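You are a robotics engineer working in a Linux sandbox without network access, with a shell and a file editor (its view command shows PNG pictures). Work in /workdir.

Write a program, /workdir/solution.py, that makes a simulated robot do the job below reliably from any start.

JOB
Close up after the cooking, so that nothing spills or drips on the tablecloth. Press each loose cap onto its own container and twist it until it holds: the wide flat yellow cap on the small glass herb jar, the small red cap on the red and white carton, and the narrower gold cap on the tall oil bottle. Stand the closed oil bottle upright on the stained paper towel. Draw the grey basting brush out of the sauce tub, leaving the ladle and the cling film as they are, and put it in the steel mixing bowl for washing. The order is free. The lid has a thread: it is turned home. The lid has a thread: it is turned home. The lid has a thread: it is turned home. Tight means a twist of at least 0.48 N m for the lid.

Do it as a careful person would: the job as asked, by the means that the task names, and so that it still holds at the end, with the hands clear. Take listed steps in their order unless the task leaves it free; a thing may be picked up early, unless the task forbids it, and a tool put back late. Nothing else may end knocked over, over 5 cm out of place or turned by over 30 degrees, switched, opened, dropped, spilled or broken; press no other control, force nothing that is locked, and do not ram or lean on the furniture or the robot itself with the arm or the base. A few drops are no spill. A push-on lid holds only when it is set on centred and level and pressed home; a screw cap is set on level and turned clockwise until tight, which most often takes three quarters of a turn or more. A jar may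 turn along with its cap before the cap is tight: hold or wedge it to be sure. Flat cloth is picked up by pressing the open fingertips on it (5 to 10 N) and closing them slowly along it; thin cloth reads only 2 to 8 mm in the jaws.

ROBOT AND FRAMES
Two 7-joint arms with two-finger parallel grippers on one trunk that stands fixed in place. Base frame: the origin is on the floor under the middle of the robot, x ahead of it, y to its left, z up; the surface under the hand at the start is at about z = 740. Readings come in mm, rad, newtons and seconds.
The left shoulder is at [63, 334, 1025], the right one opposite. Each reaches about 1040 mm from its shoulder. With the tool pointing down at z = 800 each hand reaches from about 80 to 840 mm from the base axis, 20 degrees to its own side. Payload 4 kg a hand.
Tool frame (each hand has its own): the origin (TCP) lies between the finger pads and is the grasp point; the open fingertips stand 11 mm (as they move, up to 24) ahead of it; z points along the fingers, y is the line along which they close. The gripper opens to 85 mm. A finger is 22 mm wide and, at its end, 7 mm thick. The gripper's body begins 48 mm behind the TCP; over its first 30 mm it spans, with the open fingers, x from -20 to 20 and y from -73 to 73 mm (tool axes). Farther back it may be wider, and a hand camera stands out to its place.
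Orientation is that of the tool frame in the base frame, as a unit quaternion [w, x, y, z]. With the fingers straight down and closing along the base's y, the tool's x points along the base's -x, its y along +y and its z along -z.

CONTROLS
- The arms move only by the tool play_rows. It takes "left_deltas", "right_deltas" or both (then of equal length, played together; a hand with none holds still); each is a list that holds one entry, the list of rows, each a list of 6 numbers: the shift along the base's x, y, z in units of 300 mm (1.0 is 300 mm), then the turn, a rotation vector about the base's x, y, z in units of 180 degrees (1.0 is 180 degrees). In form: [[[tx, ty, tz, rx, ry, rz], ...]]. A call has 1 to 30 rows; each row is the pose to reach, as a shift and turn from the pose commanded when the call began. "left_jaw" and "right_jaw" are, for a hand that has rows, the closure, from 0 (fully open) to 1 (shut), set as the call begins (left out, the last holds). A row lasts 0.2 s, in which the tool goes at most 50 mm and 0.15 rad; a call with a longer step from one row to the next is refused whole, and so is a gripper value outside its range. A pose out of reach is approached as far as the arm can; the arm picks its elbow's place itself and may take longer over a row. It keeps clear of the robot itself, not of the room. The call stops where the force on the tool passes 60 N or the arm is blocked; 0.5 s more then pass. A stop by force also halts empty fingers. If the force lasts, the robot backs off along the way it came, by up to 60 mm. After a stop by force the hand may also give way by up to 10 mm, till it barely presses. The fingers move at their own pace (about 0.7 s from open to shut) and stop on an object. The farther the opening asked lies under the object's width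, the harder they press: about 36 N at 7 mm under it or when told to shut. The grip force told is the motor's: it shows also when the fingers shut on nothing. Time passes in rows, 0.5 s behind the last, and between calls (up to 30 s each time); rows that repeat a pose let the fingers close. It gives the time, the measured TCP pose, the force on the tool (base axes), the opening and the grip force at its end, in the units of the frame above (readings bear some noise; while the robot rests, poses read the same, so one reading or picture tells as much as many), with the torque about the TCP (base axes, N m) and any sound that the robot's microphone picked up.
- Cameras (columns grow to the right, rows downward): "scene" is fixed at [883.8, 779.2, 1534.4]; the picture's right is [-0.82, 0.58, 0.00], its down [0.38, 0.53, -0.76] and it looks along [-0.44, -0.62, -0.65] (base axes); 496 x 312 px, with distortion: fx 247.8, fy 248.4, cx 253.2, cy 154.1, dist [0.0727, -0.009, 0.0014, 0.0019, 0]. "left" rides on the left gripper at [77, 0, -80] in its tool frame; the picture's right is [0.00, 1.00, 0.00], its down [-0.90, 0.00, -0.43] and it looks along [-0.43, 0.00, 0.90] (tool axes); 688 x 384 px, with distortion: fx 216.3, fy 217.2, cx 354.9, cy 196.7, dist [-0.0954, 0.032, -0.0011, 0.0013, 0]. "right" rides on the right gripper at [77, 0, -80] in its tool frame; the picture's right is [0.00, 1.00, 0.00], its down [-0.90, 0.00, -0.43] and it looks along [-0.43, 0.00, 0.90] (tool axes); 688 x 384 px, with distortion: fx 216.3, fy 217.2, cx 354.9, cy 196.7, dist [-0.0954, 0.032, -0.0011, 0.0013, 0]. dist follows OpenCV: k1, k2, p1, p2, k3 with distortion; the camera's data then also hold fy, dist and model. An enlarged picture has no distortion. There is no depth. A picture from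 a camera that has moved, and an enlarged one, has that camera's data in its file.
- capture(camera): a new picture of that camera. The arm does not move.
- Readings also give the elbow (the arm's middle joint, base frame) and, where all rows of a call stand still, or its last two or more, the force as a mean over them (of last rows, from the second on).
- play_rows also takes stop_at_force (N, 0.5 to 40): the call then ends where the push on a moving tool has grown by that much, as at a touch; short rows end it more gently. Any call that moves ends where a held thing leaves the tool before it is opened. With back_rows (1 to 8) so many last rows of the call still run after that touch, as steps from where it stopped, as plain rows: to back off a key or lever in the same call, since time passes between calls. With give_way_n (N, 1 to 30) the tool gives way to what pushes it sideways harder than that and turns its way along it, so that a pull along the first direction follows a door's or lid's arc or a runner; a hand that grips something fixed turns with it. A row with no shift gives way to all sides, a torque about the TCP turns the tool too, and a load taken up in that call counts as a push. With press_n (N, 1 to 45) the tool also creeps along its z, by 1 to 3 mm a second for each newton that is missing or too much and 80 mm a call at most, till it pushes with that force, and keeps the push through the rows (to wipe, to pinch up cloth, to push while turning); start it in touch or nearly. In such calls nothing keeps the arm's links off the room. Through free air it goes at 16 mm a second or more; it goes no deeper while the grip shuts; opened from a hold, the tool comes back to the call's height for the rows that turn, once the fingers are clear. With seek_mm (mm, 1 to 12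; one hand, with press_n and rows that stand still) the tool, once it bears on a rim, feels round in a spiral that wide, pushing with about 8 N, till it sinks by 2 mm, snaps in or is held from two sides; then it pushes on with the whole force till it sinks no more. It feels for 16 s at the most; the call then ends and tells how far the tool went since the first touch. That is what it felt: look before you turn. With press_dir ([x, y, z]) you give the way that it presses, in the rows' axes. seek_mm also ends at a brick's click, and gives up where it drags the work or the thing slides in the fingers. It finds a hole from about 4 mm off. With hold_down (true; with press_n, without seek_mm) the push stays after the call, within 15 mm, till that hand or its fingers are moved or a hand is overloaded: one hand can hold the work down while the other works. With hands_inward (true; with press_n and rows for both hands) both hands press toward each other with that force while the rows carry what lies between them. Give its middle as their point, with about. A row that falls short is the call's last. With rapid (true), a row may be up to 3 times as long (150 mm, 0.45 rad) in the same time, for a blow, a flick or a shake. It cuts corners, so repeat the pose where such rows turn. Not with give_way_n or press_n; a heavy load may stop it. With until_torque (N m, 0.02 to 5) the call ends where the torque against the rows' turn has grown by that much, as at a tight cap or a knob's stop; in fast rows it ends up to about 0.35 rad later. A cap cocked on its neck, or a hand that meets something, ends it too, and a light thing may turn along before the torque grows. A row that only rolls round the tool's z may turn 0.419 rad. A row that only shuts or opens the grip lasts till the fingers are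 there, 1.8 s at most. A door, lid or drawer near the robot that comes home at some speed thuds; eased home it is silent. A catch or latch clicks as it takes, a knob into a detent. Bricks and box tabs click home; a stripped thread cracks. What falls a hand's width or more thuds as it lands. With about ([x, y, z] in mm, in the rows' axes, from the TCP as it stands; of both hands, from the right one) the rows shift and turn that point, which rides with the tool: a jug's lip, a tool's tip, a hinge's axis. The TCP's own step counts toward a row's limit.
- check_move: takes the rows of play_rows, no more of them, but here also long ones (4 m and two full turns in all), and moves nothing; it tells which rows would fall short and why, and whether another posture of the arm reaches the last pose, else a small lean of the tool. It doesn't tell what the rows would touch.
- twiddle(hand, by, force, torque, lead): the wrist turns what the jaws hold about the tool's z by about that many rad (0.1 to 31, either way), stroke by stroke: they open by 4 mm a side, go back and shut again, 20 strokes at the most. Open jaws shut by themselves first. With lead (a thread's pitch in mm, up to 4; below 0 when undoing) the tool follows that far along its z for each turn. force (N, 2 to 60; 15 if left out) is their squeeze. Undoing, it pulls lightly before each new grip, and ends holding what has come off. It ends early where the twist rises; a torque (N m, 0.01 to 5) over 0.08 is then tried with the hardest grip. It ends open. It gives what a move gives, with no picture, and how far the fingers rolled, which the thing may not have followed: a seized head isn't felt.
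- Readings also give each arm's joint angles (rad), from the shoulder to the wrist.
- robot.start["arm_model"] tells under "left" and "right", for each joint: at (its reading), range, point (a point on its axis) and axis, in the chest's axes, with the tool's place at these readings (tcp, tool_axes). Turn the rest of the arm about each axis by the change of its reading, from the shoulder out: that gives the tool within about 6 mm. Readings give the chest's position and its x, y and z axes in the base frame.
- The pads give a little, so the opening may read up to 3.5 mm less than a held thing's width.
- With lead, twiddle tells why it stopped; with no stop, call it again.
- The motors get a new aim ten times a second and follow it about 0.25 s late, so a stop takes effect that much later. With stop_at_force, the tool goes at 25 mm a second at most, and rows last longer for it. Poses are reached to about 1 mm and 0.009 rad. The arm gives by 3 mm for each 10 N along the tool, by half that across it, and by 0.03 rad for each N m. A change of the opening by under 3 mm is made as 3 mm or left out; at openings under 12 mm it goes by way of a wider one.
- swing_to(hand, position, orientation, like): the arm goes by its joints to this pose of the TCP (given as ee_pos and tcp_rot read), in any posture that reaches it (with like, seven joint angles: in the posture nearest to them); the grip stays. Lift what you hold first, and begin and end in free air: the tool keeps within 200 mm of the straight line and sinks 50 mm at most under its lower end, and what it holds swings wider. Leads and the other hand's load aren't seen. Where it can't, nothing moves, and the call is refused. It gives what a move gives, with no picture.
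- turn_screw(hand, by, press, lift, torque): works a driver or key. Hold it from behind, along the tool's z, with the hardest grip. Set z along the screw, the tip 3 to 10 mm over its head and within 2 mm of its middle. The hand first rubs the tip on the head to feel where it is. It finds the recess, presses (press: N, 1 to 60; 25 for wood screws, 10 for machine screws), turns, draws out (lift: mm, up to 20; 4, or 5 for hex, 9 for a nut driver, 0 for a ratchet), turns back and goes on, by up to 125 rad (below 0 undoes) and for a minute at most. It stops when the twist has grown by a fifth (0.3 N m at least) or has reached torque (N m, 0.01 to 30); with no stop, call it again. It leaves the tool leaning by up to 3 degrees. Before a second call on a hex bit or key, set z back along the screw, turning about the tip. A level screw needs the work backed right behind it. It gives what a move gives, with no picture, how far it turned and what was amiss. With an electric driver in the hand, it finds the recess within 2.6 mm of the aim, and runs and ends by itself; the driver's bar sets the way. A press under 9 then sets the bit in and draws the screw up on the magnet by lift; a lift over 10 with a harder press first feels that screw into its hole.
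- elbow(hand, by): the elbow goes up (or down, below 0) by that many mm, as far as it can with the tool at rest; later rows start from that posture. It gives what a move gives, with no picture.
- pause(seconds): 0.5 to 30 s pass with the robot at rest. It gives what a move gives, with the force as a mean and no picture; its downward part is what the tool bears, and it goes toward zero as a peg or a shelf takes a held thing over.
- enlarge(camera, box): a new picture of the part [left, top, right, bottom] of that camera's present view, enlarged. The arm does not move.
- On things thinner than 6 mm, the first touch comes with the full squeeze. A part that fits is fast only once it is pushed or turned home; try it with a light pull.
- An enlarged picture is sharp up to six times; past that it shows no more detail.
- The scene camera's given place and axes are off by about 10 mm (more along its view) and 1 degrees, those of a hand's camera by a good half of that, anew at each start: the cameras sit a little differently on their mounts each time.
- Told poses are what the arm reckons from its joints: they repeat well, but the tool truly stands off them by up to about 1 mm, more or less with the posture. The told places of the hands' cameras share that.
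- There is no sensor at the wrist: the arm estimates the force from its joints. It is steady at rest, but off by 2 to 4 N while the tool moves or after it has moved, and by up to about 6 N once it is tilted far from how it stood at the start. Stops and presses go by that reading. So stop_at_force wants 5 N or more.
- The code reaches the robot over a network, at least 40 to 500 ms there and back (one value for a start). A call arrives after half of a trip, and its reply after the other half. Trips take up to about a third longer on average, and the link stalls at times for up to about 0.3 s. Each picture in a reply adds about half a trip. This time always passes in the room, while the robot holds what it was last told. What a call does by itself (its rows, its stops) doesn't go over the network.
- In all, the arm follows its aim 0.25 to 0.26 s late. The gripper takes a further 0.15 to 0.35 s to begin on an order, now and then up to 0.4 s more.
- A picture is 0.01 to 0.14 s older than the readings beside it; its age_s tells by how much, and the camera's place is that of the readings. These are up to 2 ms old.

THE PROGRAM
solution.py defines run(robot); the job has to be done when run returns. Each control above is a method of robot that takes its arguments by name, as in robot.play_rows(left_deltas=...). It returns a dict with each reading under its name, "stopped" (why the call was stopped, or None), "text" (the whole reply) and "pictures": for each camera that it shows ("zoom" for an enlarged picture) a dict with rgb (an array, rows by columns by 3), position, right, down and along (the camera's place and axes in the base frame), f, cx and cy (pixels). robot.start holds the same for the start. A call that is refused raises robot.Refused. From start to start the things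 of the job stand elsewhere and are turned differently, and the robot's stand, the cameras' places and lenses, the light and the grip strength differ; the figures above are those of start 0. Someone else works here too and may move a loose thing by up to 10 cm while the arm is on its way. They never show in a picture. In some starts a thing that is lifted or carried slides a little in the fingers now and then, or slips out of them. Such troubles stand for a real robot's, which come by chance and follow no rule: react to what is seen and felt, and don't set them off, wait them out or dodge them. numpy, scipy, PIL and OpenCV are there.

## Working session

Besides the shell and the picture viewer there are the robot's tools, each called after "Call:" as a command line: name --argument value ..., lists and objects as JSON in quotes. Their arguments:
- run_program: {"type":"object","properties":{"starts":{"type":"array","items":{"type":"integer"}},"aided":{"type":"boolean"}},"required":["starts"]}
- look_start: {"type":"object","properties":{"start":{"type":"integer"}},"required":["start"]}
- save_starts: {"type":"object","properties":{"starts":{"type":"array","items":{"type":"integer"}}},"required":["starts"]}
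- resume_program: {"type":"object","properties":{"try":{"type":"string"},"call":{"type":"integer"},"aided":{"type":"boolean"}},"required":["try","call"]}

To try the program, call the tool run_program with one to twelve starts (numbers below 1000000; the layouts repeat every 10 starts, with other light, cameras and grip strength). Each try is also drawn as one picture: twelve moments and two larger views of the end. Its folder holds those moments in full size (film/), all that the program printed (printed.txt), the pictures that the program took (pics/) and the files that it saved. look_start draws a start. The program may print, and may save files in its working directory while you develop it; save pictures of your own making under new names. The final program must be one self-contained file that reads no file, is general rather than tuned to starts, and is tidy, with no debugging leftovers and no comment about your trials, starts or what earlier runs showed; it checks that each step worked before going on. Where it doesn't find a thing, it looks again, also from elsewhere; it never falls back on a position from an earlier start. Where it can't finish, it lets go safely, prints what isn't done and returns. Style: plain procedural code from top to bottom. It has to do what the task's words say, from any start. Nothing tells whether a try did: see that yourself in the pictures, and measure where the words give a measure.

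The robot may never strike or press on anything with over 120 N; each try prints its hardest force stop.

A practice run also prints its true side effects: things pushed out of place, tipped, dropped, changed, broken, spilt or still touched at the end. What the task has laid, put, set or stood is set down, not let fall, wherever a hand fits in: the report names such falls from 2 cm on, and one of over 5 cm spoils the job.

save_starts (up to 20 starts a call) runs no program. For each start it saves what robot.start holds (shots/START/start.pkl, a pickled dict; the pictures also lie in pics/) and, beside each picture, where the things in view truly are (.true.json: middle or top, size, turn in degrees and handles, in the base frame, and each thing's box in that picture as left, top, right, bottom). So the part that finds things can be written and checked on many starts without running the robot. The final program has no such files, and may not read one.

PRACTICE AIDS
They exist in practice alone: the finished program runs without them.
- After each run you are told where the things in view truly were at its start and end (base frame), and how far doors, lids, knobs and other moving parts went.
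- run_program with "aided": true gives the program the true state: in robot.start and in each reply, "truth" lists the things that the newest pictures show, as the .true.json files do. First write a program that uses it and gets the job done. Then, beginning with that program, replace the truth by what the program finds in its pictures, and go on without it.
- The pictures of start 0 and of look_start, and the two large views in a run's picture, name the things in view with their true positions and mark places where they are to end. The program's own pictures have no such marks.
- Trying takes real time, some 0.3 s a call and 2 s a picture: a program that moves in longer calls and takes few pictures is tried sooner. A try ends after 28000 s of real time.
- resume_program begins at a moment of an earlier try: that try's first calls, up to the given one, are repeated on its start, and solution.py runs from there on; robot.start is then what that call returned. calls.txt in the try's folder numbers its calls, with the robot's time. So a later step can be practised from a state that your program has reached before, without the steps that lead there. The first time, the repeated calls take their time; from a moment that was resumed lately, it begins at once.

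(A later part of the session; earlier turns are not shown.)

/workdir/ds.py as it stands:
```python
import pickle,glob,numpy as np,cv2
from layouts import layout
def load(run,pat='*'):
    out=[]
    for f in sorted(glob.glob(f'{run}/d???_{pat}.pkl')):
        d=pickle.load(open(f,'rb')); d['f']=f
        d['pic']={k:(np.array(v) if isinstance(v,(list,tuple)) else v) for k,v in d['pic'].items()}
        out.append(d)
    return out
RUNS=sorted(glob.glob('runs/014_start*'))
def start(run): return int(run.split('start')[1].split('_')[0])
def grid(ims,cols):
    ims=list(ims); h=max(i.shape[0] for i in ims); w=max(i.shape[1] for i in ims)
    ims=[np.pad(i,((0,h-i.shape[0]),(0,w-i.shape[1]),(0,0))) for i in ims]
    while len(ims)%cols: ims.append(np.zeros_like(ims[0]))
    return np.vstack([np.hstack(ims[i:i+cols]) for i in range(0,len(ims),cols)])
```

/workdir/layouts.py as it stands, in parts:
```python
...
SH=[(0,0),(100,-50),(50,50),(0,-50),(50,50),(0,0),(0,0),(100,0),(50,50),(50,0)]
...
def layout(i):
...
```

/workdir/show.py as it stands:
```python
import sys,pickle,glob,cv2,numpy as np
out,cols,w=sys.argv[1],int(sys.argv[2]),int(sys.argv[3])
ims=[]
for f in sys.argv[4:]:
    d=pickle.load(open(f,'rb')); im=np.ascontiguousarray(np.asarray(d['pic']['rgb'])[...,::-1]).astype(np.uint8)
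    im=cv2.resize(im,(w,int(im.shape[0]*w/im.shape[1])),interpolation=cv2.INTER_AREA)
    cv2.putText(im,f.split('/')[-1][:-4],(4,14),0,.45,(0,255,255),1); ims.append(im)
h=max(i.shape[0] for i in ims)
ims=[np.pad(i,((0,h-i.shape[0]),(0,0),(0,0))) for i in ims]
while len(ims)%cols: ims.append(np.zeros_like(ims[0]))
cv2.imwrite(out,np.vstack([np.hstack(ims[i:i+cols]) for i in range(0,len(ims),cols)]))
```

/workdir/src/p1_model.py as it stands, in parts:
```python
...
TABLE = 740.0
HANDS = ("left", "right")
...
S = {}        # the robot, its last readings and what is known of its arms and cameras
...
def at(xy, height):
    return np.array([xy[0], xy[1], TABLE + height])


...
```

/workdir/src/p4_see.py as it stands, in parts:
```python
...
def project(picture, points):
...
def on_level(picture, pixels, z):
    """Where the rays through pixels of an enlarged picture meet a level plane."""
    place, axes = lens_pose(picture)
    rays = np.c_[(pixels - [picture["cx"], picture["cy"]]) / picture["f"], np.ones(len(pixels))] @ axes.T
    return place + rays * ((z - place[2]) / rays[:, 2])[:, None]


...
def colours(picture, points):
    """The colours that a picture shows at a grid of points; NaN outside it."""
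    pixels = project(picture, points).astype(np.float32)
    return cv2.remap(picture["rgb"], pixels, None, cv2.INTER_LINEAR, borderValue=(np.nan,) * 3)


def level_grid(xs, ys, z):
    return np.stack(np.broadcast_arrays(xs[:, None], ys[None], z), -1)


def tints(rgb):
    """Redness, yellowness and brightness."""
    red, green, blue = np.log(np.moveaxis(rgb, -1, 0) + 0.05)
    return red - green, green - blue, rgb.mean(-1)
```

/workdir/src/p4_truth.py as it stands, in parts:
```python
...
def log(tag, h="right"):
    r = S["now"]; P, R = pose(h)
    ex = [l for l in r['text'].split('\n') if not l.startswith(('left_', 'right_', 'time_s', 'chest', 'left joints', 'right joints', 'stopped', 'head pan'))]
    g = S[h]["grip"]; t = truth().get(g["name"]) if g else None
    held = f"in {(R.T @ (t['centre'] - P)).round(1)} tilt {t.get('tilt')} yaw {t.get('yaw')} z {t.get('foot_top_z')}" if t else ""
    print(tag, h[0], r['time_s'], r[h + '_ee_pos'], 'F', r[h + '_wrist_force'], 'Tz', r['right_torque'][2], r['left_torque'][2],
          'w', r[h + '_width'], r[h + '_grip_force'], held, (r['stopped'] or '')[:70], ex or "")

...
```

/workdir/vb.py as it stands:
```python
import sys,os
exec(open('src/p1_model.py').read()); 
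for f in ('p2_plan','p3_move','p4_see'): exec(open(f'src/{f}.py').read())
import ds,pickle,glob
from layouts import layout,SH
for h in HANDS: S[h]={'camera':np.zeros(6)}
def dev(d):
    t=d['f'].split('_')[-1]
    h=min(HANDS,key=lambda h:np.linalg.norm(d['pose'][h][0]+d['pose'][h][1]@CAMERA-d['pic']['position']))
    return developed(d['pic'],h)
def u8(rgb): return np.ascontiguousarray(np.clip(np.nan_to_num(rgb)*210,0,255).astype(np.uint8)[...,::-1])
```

View /workdir/v/a.png

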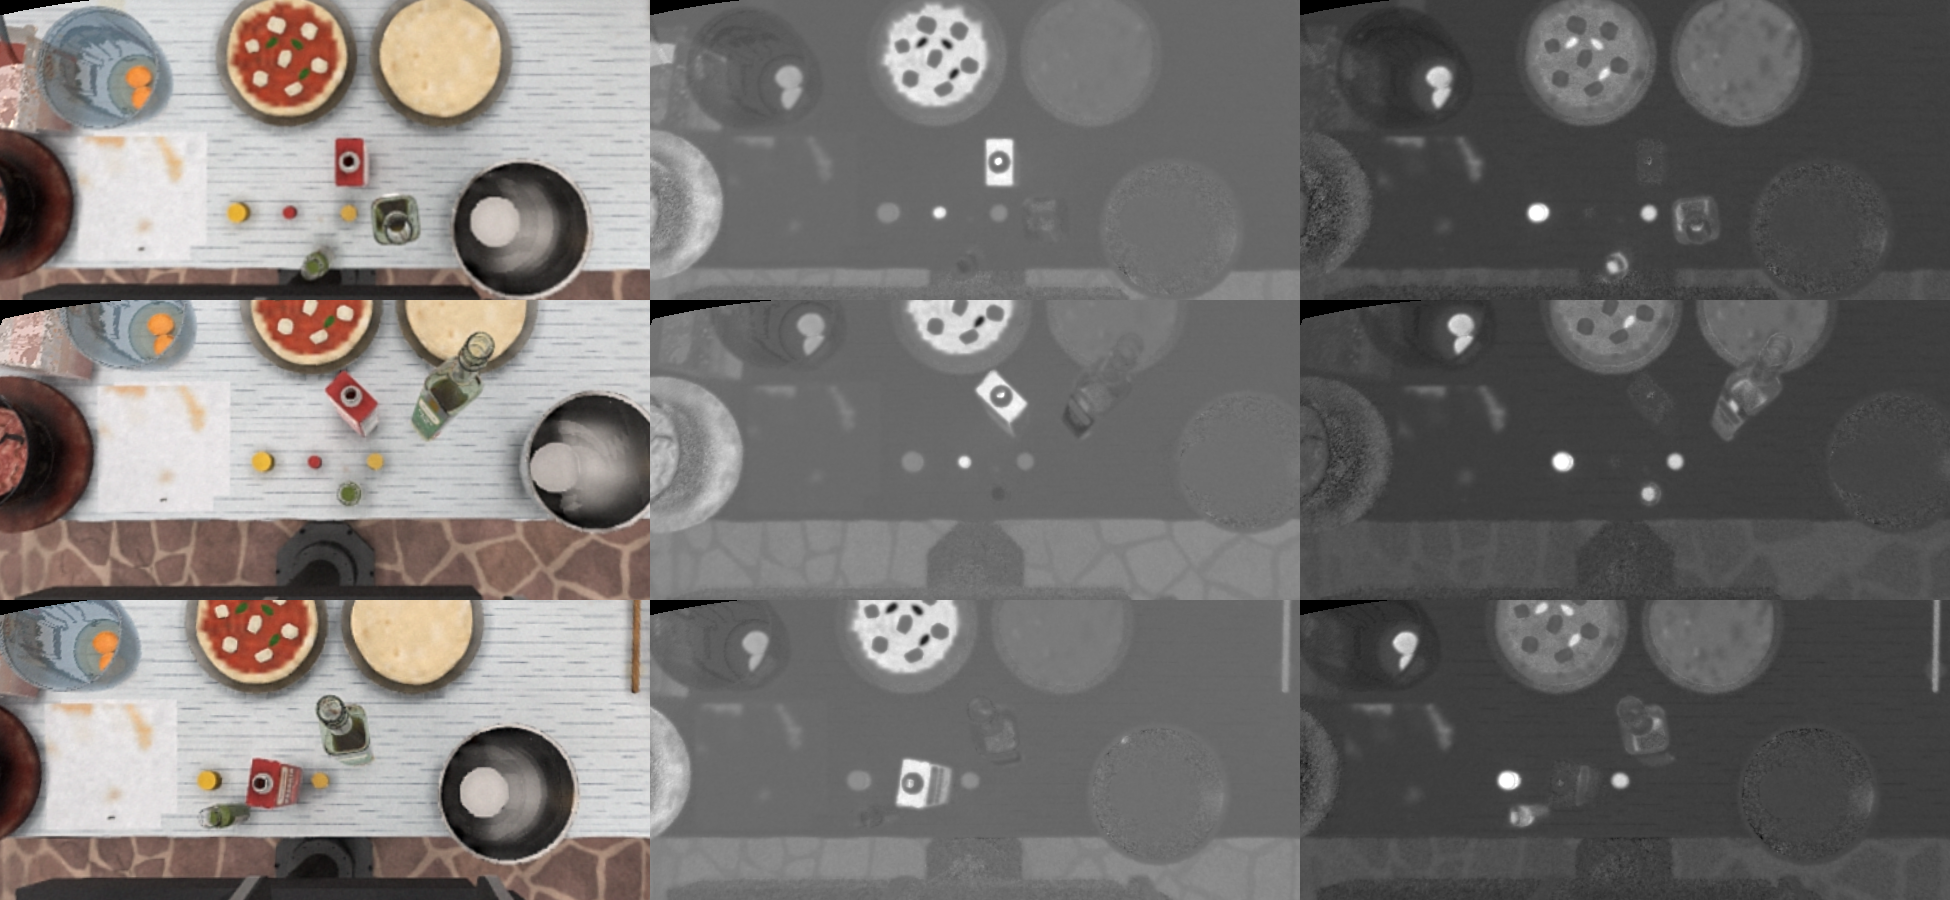

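```bash
cd /workdir && python3 - <<'E'
s=open('src/p4_see.py').read()
s=s[:s.index('def tints(rgb)')]
s+='''def ramp(values, zero, one):
    return np.clip((values - zero) / (one - zero), 0, 1)


def likeness(rgb, kind):
    """How much colours look like a kind of surface, from 0 to 1."""
    logs = np.log(rgb + 0.05)
    red, yellow, light = logs[..., 0] - logs[..., 1], logs[..., 1] - logs[..., 2], rgb.mean(-1)
    plain = ramp(np.hypot(red, yellow), 0.2, 0.1)
    return {"red": lambda: ramp(red, 0.3, 0.6) * ramp(yellow, 0.3, 0.18),
            "yellow": lambda: ramp(yellow, 0.25, 0.5) * ramp(red, 0.06, 0.13) * ramp(red, 0.45, 0.35),
            "herbs": lambda: ramp(yellow, 0.12, 0.3) * ramp(red, 0.06, -0.01),
            "glass": lambda: ramp(yellow - red, 0.0, 0.08) * ramp(light, 0.85, 0.65) * ramp(red, 0.16, 0.1),
            "white": lambda: plain * ramp(light, 0.5, 0.75),
            "dark": lambda: plain * ramp(light, 0.75, 0.45),
            "light": lambda: light}[kind]()


def ring_mean(image, inner, outer, step):
    """The mean of an image over a ring round each of its points."""
    reach = np.arange(-(outer // step), outer // step + 1) * step
    radius = np.hypot(reach[:, None], reach)
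    ring = ((radius >= inner) & (radius <= outer)).astype(np.float32)
    return cv2.filter2D(np.nan_to_num(image), -1, ring / ring.sum())


def match(picture, marks, xs, ys):
    """How well a picture shows a thing's marks with the thing standing at each point of a grid."""
    score = 0
    for height, kind, rings in marks:
        like = likeness(colours(picture, level_grid(xs, ys, TABLE + height)), kind)
        score = score + sum(weight * ring_mean(like, inner, outer, xs[1] - xs[0]) for inner, outer, weight in rings)
    return score


def peaks(score, xs, ys, least, count=3, apart=30):
    """The best places of a score map, best first."""
    score, found = score.copy(), []
    while len(found) < count and score.max() > least:
        i, j = np.unravel_index(score.argmax(), score.shape)
        found.append((xs[i], ys[j], score[i, j]))
        score[np.hypot(xs[:, None] - xs[i], ys - ys[j]) < apart] = -np.inf
    return found
'''
open('src/p4_see.py','w').write(s)
E
cat > t2.py <<'E'
from vb import *
MARKS={"yellow cap":[(18,"yellow",[(0,16,1),(24,32,-1)])],
"gold cap":[(20,"yellow",[(0,13,1),(19,28,-1)])],
"red cap":[(11,"red",[(0,10,1),(18,28,-1.5)])],
"jar":[(66,"herbs",[(0,10,1),(26,36,-1)])],
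"carton":[(121,"red",[(17,24,1),(52,64,-1)])],
"bottle":[(h,"glass",[(0,r,1/6)]) for h,r in ((20,24),(80,24),(140,24),(190,24),(240,10),(280,10))],
"bowl":[(110,"dark",[(70,106,1),(118,140,-1)])]}
xs,ys=np.arange(150,760,4.),np.arange(-820,480,4.)
import time
for r in ds.RUNS:
    T=layout(ds.start(r)%10); dx,dy=SH[ds.start(r)%10]
    P=[dev(d) for d in ds.load(r,'survey*')][:]
    t0=time.time(); out=[]
    for n,m in MARKS.items():
        sc=np.array([match(p,m,xs,ys) for p in P[2:]+P[:1]])
        sc=np.sort(sc,0)
        s=(sc[-1]+sc[-2]+sc[-3])/3
        s[(xs<215+dx+10)|(xs>215+dx+330)]=-1; s[:,ys>380+dy]=-1
        pk=peaks(s,xs,ys,-.5,2,40)
        out.append(f"{n[:3]} {np.hypot(pk[0][0]-T[n][0],pk[0][1]-T[n][1]):3.0f} {pk[0][2]:.2f}/{pk[1][2]:.2f}")
    print(ds.start(r),' | '.join(out),round(time.time()-t0,1))
E
python3 t2.py
```

```text
20 yel   6 0.97/0.79 | gol   4 0.86/0.84 | red   4 0.91/0.42 | jar   7 0.86/0.59 | car   5 0.74/0.30 | bot  18 0.78/0.65 | bow   7 0.80/0.24 0.3
21 yel   4 0.97/0.84 | gol   4 0.93/0.87 | red   4 0.98/0.37 | jar   6 0.91/0.48 | car   5 0.80/0.31 | bot  11 0.75/0.49 | bow   9 0.81/0.25 0.3
22 yel  10 0.99/0.76 | gol 222 0.86/0.83 | red   6 0.46/0.41 | jar   8 0.92/0.27 | car  11 0.80/0.29 | bot   5 0.72/0.53 | bow  14 0.83/0.29 0.3
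23 yel   7 0.98/0.85 | gol   6 0.96/0.83 | red   7 0.99/0.40 | jar   7 0.87/0.31 | car   4 0.69/0.32 | bot   7 0.65/0.42 | bow  11 0.72/0.22 0.3
24 yel   6 0.91/0.63 | gol 222 0.81/0.74 | red   6 0.77/0.40 | jar  10 0.89/0.25 | car   7 0.76/0.31 | bot  12 0.77/0.64 | bow  14 0.86/0.28 0.3
25 yel  11 0.99/0.83 | gol   9 0.94/0.87 | red   9 0.99/0.34 | jar  11 0.92/0.32 | car   8 0.74/0.31 | bot   6 0.71/0.53 | bow  13 0.82/0.29 0.3
26 yel   0 0.97/0.76 | gol 220 0.84/0.82 | red   4 0.89/0.34 | jar   2 0.95/0.36 | car   7 0.83/0.35 | bot  12 0.75/0.61 | bow  10 0.85/0.31 0.3
27 yel   9 0.87/0.68 | gol 216 0.79/0.72 | red   6 0.80/0.46 | jar   2 0.81/0.36 | car   3 0.66/0.36 | bot  13 0.79/0.53 | bow  21 0.74/0.29 0.3
28 yel  12 0.87/0.76 | gol   6 0.81/0.77 | red  12 0.83/0.29 | jar  12 0.84/0.43 | car   3 0.64/0.31 | bot   8 0.70/0.58 | bow   6 0.85/0.27 0.3
29 yel   2 0.94/0.54 | gol 224 0.83/0.62 | red   4 0.72/0.35 | jar   0 0.81/0.30 | car   7 0.83/0.31 | bot  11 0.74/0.60 | bow   9 0.88/0.28 0.3
31 yel   8 0.99/0.86 | gol  10 0.95/0.87 | red   8 1.00/0.30 | jar  10 0.94/0.48 | car  12 0.79/0.32 | bot   8 0.73/0.50 | bow  14 0.81/0.27 0.3
33 yel   6 0.91/0.76 | gol   6 0.84/0.81 | red   4 0.87/0.40 | jar  10 0.86/0.27 | car   4 0.75/0.30 | bot  15 0.66/0.46 | bow  15 0.73/0.25 0.3
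```

```bash
cd /workdir && cat > t1.py <<'E'
from vb import *
ims=[]
for n,h in (('bottle',288),('jar',100),('carton',133)):
  for r in ds.RUNS:
    T=layout(ds.start(r)%10)
    p=dev(ds.load(r,n)[0])
    g=level_grid(T[n][0]-np.arange(-40,40,.25),T[n][1]-np.arange(-40,40,.25),740.+h)
    ims.append(u8(colours(p,g)))
cv2.imwrite('v/a.png',ds.grid(ims,6))
E
python3 t1.py
```

```text
(no output)
```

View /workdir/v/a.png

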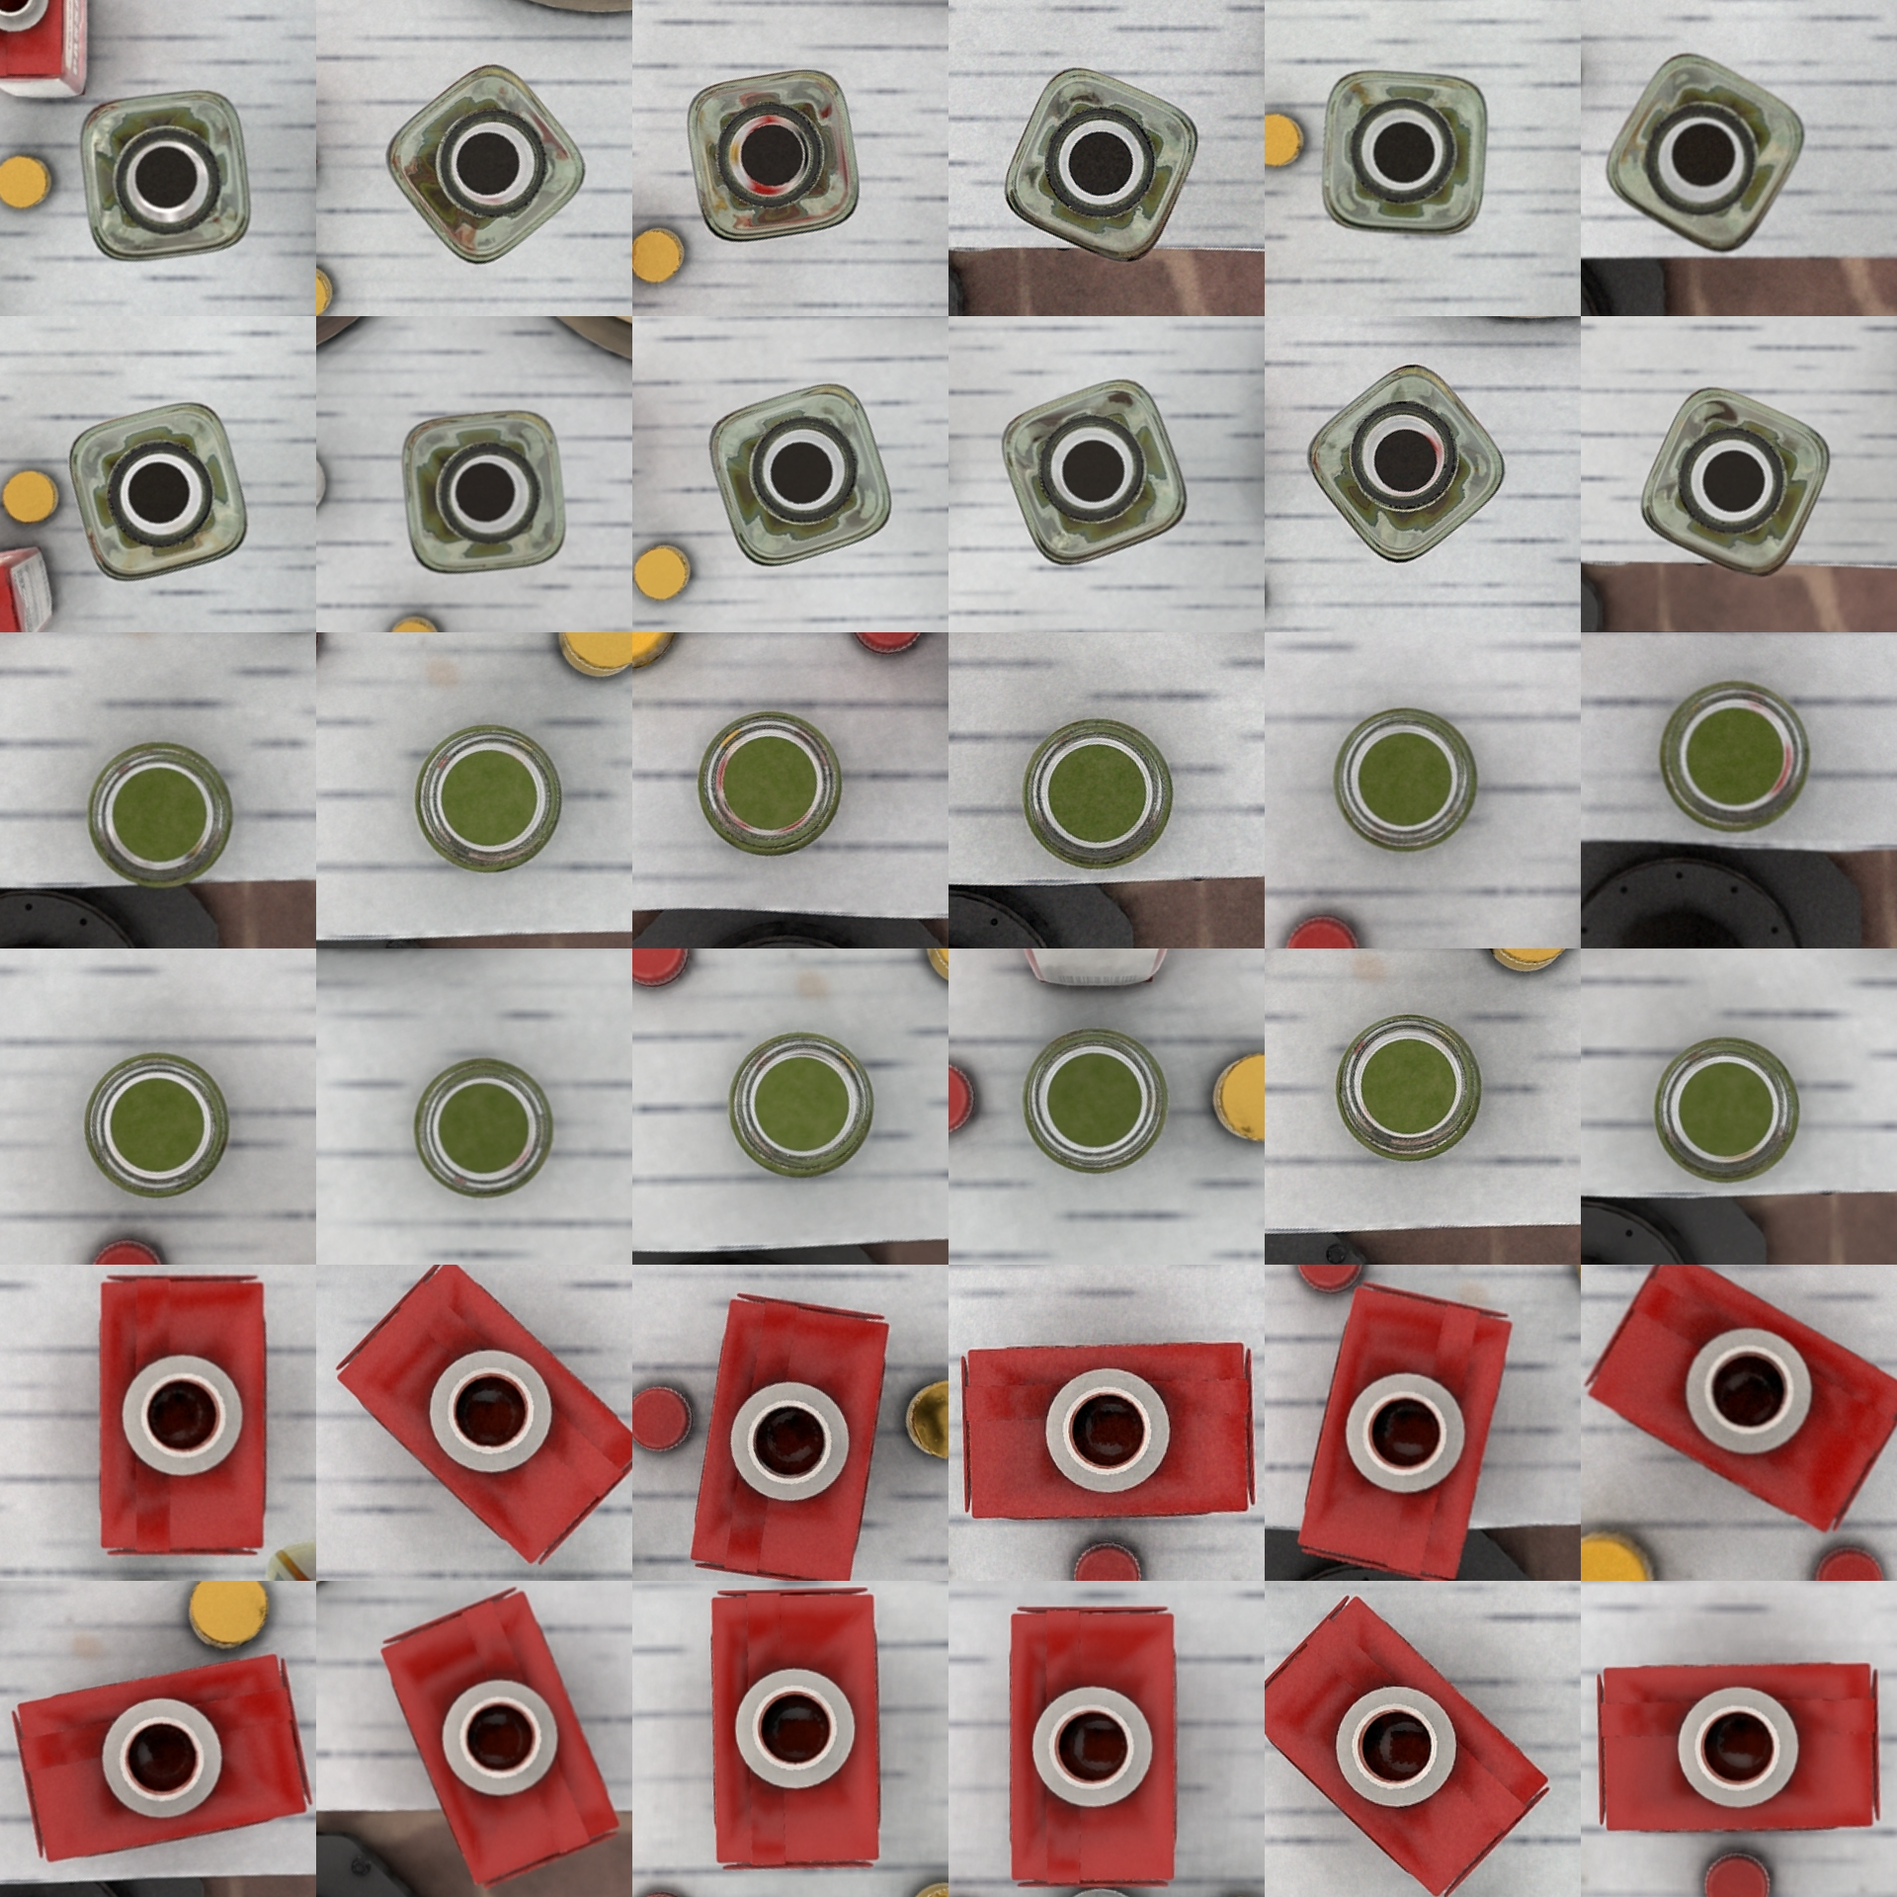

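```bash
cd /workdir && python3 - <<'E'
s=open('src/p4_see.py').read()
s=s[:s.index('def match(')]
s+='''def match(picture, marks, xs, ys, rise=0.0):
    """How well a picture shows a thing's marks with the thing standing at each point of a grid."""
    layers = {(height, kind): None for height, kind, _, _, _ in marks}
    for height, kind in layers:
        layers[height, kind] = likeness(colours(picture, level_grid(xs, ys, TABLE + rise + height)), kind)
    return sum(weight * ring_mean(layers[height, kind], inner, outer, xs[1] - xs[0])
               for height, kind, inner, outer, weight in marks)


def peak(score, xs, ys, reach):
    """The middle of a score map's highest hill, and its height."""
    i, j = np.unravel_index(score.argmax(), score.shape)
    near = np.hypot(xs[:, None] - xs[i], ys - ys[j]) < reach
    weights = near * np.maximum(score - score[i, j] + 0.1 * abs(score[i, j]), 0) + 1e-12
    return np.array([weights.sum(1) @ xs, weights.sum(0) @ ys]) / weights.sum(), score[i, j]
'''
open('src/p4_see.py','w').write(s)
E
cat > t3.py <<'E'
from vb import *
def edge(h,k,r,w,s): return [(h,k,r-w,r,s),(h,k,r,r+w,-s)]
FINE={"yellow cap":edge(18,"yellow",18.8,3,1),"gold cap":edge(20,"yellow",15.6,3,1),"red cap":edge(11,"red",12.8,3,1),
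"jar":edge(88,"herbs",12.5,2,1),"carton":edge(122,"red",15.8,3,-1),"bottle":edge(288,"light",10.3,2,.9)+edge(268,"light",8.3,2,-.9)}
def fine(p,n,xy,R=45):
    xs,ys=(xy[k]+np.arange(-R,R,.4) for k in range(2))
    return peak(match(p,FINE[n],xs,ys),xs,ys,5)
def calib(P,xy):
    h=P[0]['hand']; S[h]['camera']=np.zeros(6)
    px=[project(p,at(fine(p,'yellow cap',xy)[0],18)) for p in P]
    def res(v):
        S[h]['camera']=v[:6]*[1,1,1,.002,.002,.002]
        return np.r_[np.concatenate([(on_level(p,u[None],758)[0,:2]-v[6:])/.3 for p,u in zip(P,px)]),v[:6]/4]
    f=least_squares(res,np.r_[np.zeros(6),xy]); r=res(f.x)
    return f.x,np.abs(r[:-6]).max()*.3
if __name__=='__main__':
  for r in ds.RUNS:
    T=layout(ds.start(r)%10); out=[]
    for h in HANDS:
        v,e=calib([dev(d) for d in ds.load(r,'calib'+h)],T['yellow cap'][:2]); out.append(f"{h[0]} {(v[6:]-T['yellow cap'][:2]).round(1)} r{e:.2f}")
    for n in list(FINE)[1:]:
        p=dev(ds.load(r,n.replace(' ',''))[0]); c,s=fine(p,n,T[n])
        out.append(f"{n[:3]} {(c-T[n][:2]).round(1)} {s:.2f}")
    print(ds.start(r),' '.join(out).replace('  ',' '))
E
python3 t3.py
```

```text
20 l [-0. -0.7] r0.12 r [0.4 0.3] r0.16 gol [0.5 0.5] 0.86 red [0.6 0.7] 0.93 jar [0.4 0.7] 0.93 car [0.4 0.2] 0.88 bot [0.9 0.3] 1.01
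21 l [ 0. -0.] r0.10 r [ 1. -0.7] r0.15 gol [ 0.6 -0.7] 0.94 red [ 0.6 -0.5] 0.95 jar [ 0.2 -0.6] 0.86 car [ 0.9 -1. ] 0.81 bot [-0.1 -0.3] 0.94
22 l [0.3 0.3] r0.14 r [ 1.1 -0.2] r0.32 gol [ 0.8 -0.4] 0.83 red [0.9 0.2] 0.90 jar [ 0.8 -0. ] 0.93 car [ 0.7 -0.4] 0.92 bot [ 0.7 -0.3] 0.61
23 l [ 0.2 -0.3] r0.12 r [0.8 0.3] r0.13 gol [0.8 0.2] 0.90 red [0.5 0.2] 0.91 jar [0.8 0.2] 0.69 car [0.7 0.3] 0.71 bot [ 0.6 -0.3] 0.89
24 l [ 0.6 -1.2] r0.10 r [0.5 0. ] r0.13 gol [ 0.7 -0.2] 0.81 red [0.5 0.2] 0.88 jar [0.4 0.1] 0.93 car [0.5 0.4] 0.93 bot [0.2 0. ] 1.08
25 l [0.4 0.1] r0.18 r [-0.2 0.5] r0.07 gol [0.1 0.7] 0.92 red [-0.  0.7] 0.91 jar [-0.1 0.8] 0.80 car [-0.1 0.6] 0.68 bot [0.6 0.3] 0.89
26 l [-0.4 0.4] r0.16 r [ 0.2 -0.2] r0.02 gol [ 0.3 -0.2] 0.78 red [-0.1 -0.4] 0.88 jar [ 0.2 -0. ] 0.94 car [-0.1 -0.3] 0.93 bot [0. 0.5] 1.22
27 l [0.3 0.6] r0.21 r [0.1 0.1] r0.27 gol [0.4 0. ] 0.63 red [ 0. -0.1] 0.73 jar [-0.1 0.3] 0.75 car [ 0.2 -0.3] 0.92 bot [-0.  0.6] 0.94
28 l [0.5 0.4] r0.24 r [ 0.3 -0.7] r0.16 gol [ 0.4 -0.7] 0.86 red [ 0.6 -0.5] 0.91 jar [ 0.2 -0.3] 0.93 car [ 0.1 -0.6] 0.91 bot [-0.5 -0.6] 1.03
29 l [0.5 0.1] r0.22 r [-0.4 0.8] r0.26 gol [-0.  0.5] 0.84 red [-0.2 0.4] 0.89 jar [-0.4 0.8] 0.92 car [-0.4 0.9] 0.90 bot [-0.3 0.6] 1.04
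31 l [0.2 0.7] r0.24 r [-0.3 0.2] r0.25 gol [-0.8 0. ] 0.91 red [-0.6 0.2] 0.95 jar [-0.6 0.1] 0.87 car [-0.8 0.2] 0.88 bot [-0.8 -0.2] 0.87
33 l [-0.9 0.1] r0.25 r [0.6 1.5] r0.28 gol [1. 1.4] 0.88 red [0.4 1.3] 0.91 jar [0.8 1. ] 0.92 car [0.7 0.7] 0.87 bot [ 0.3 -0.5] 1.11
```

```bash
cd /workdir && ls runs/013_start8/*.pkl | xargs -n1 basename | tr '\n' ' '; python3 show.py v/a.png 3 640 runs/014_start2[017]/d010* runs/014_start2[017]/d011* $(ls runs/013_start8/*brushzright* runs/013_start0/*brushzright* | head -3) runs/013_start{0,8,14}/*inbowl*
```

```text
d001_surveyleft.pkl d002_surveyright.pkl d003_surveyright.pkl d004_surveyright.pkl d005_surveyleft.pkl d006_calib.pkl d007_calib.pkl d008_calib.pkl d009_calib.pkl d010_brushleft.pkl d011_brushzleft.pkl d012_brushleft.pkl d013_brushzleft.pkl d014_brushgripped.pkl d015_brushlifted.pkl d016_brushover.pkl d017_brushright.pkl d018_brushzright.pkl d019_brushright.pkl d020_brushzright.pkl d021_brushgripped.pkl d022_brushlifted.pkl d023_brushover.pkl d024_inbowl.pkl d025_yellowcap.pkl d026_wideyellowcap.pkl d027_heldyellowcap.pkl d028_jar.pkl d029_widejar.pkl d030_heldyellowcap.pkl d031_heldyellowcap.pkl d032_sidejar.pkl d033_closedjar.pkl d034_jar.pkl d035_widejar.pkl d036_redcap.pkl d037_wideredcap.pkl d038_heldredcap.pkl d039_carton.pkl d040_widecarton.pkl d041_heldredcap.pkl d042_heldredcap.pkl d043_sidecarton.pkl d044_closedcarton.pkl d045_carton.pkl d046_widecarton.pkl d047_goldcap.pkl d048_widegoldcap.pkl d049_heldgoldcap.pkl d050_bottle.pkl d051_widebottle.pkl d052_heldgoldcap.pkl d053_heldgoldcap.pkl d054_sidebottle.pkl d055_closedbottle.pkl d056_bottle.pkl d057_widebottle.pkl d058_bottle.pkl d059_widebottle.pkl d060_surveyleft.pkl d061_surveyright.pkl d062_surveyright.pkl d063_surveyright.pkl d064_surveyleft.pkl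 
```

View /workdir/v/a.png

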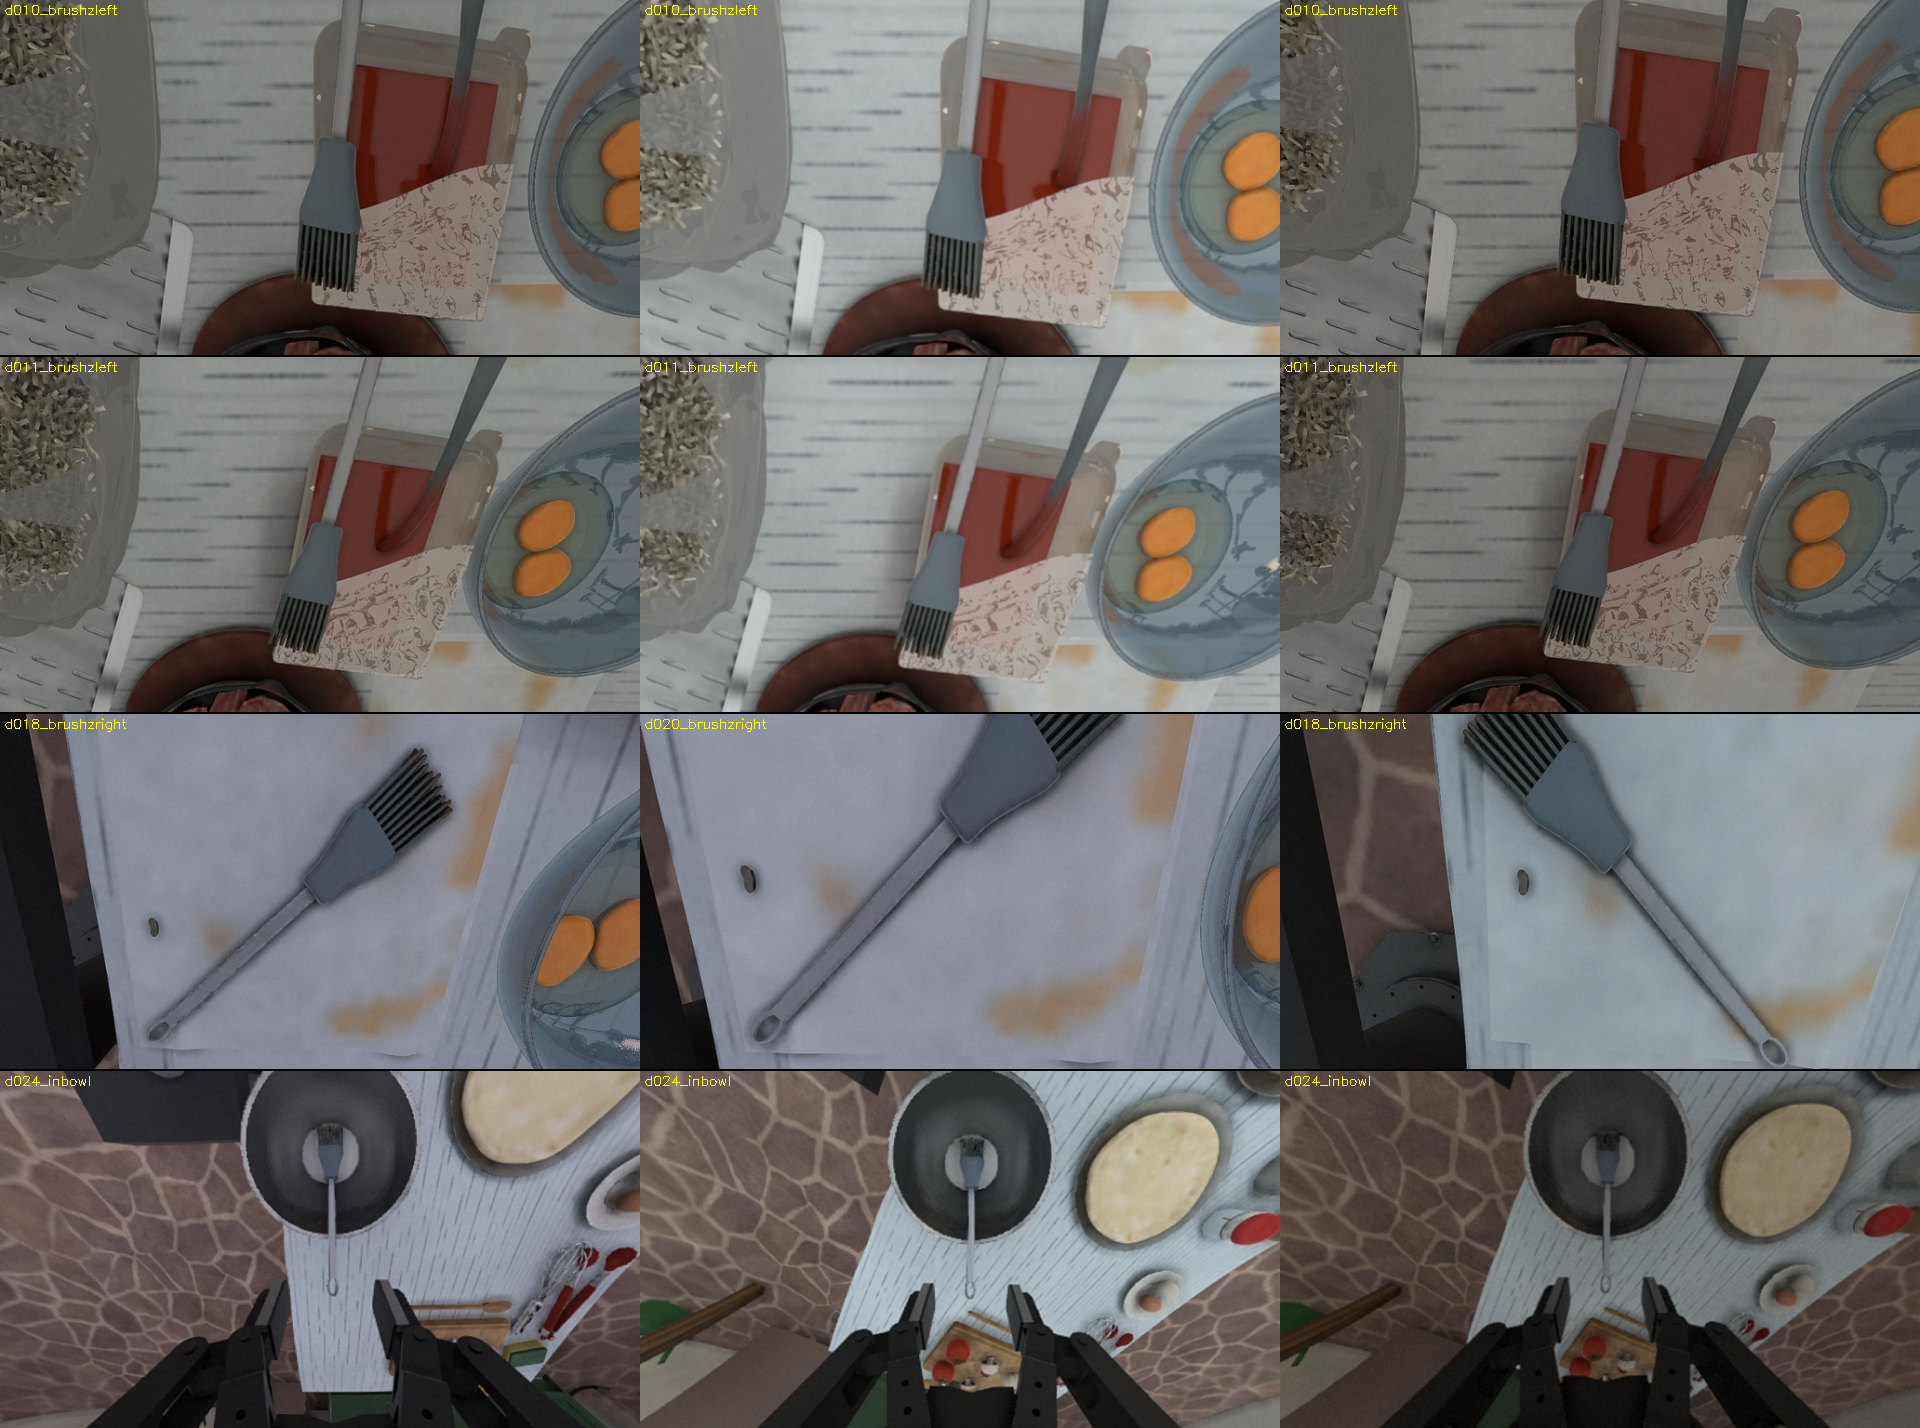

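```bash
cd /workdir && ls runs/012_start7/*.pkl | xargs -n1 basename | tr '\n' ' '; R=runs/013_start8; python3 show.py v/a.png 5 384 $R/d027* $R/d030* $R/d031* $R/d033* $R/d034* $R/d038* $R/d041* $R/d042* $R/d044* $R/d045* $R/d049* $R/d052* $R/d053* $R/d055* $R/d056* $(ls runs/012_start7/*heldyellow* | head -4) $R/d058* $R/d014* $R/d015* $R/d021* $R/d022* $R/d023*
```

```text
d001_survey.pkl d002_survey.pkl d003_survey.pkl d004_surveyl.pkl d005_yellowcap.pkl d006_grippedyellowcap.pkl d007_jar.pkl d008_jar.pkl d009_sidejar.pkl d010_inhandjar.pkl d011_closedjar.pkl d012_redcap.pkl d013_grippedredcap.pkl d014_carton.pkl d015_carton.pkl d016_sidecarton.pkl d017_inhandcarton.pkl d018_closedcarton.pkl d019_goldcap.pkl d020_grippedgoldcap.pkl ls: cannot access 'runs/012_start7/*heldyellow*': No such file or directory
```

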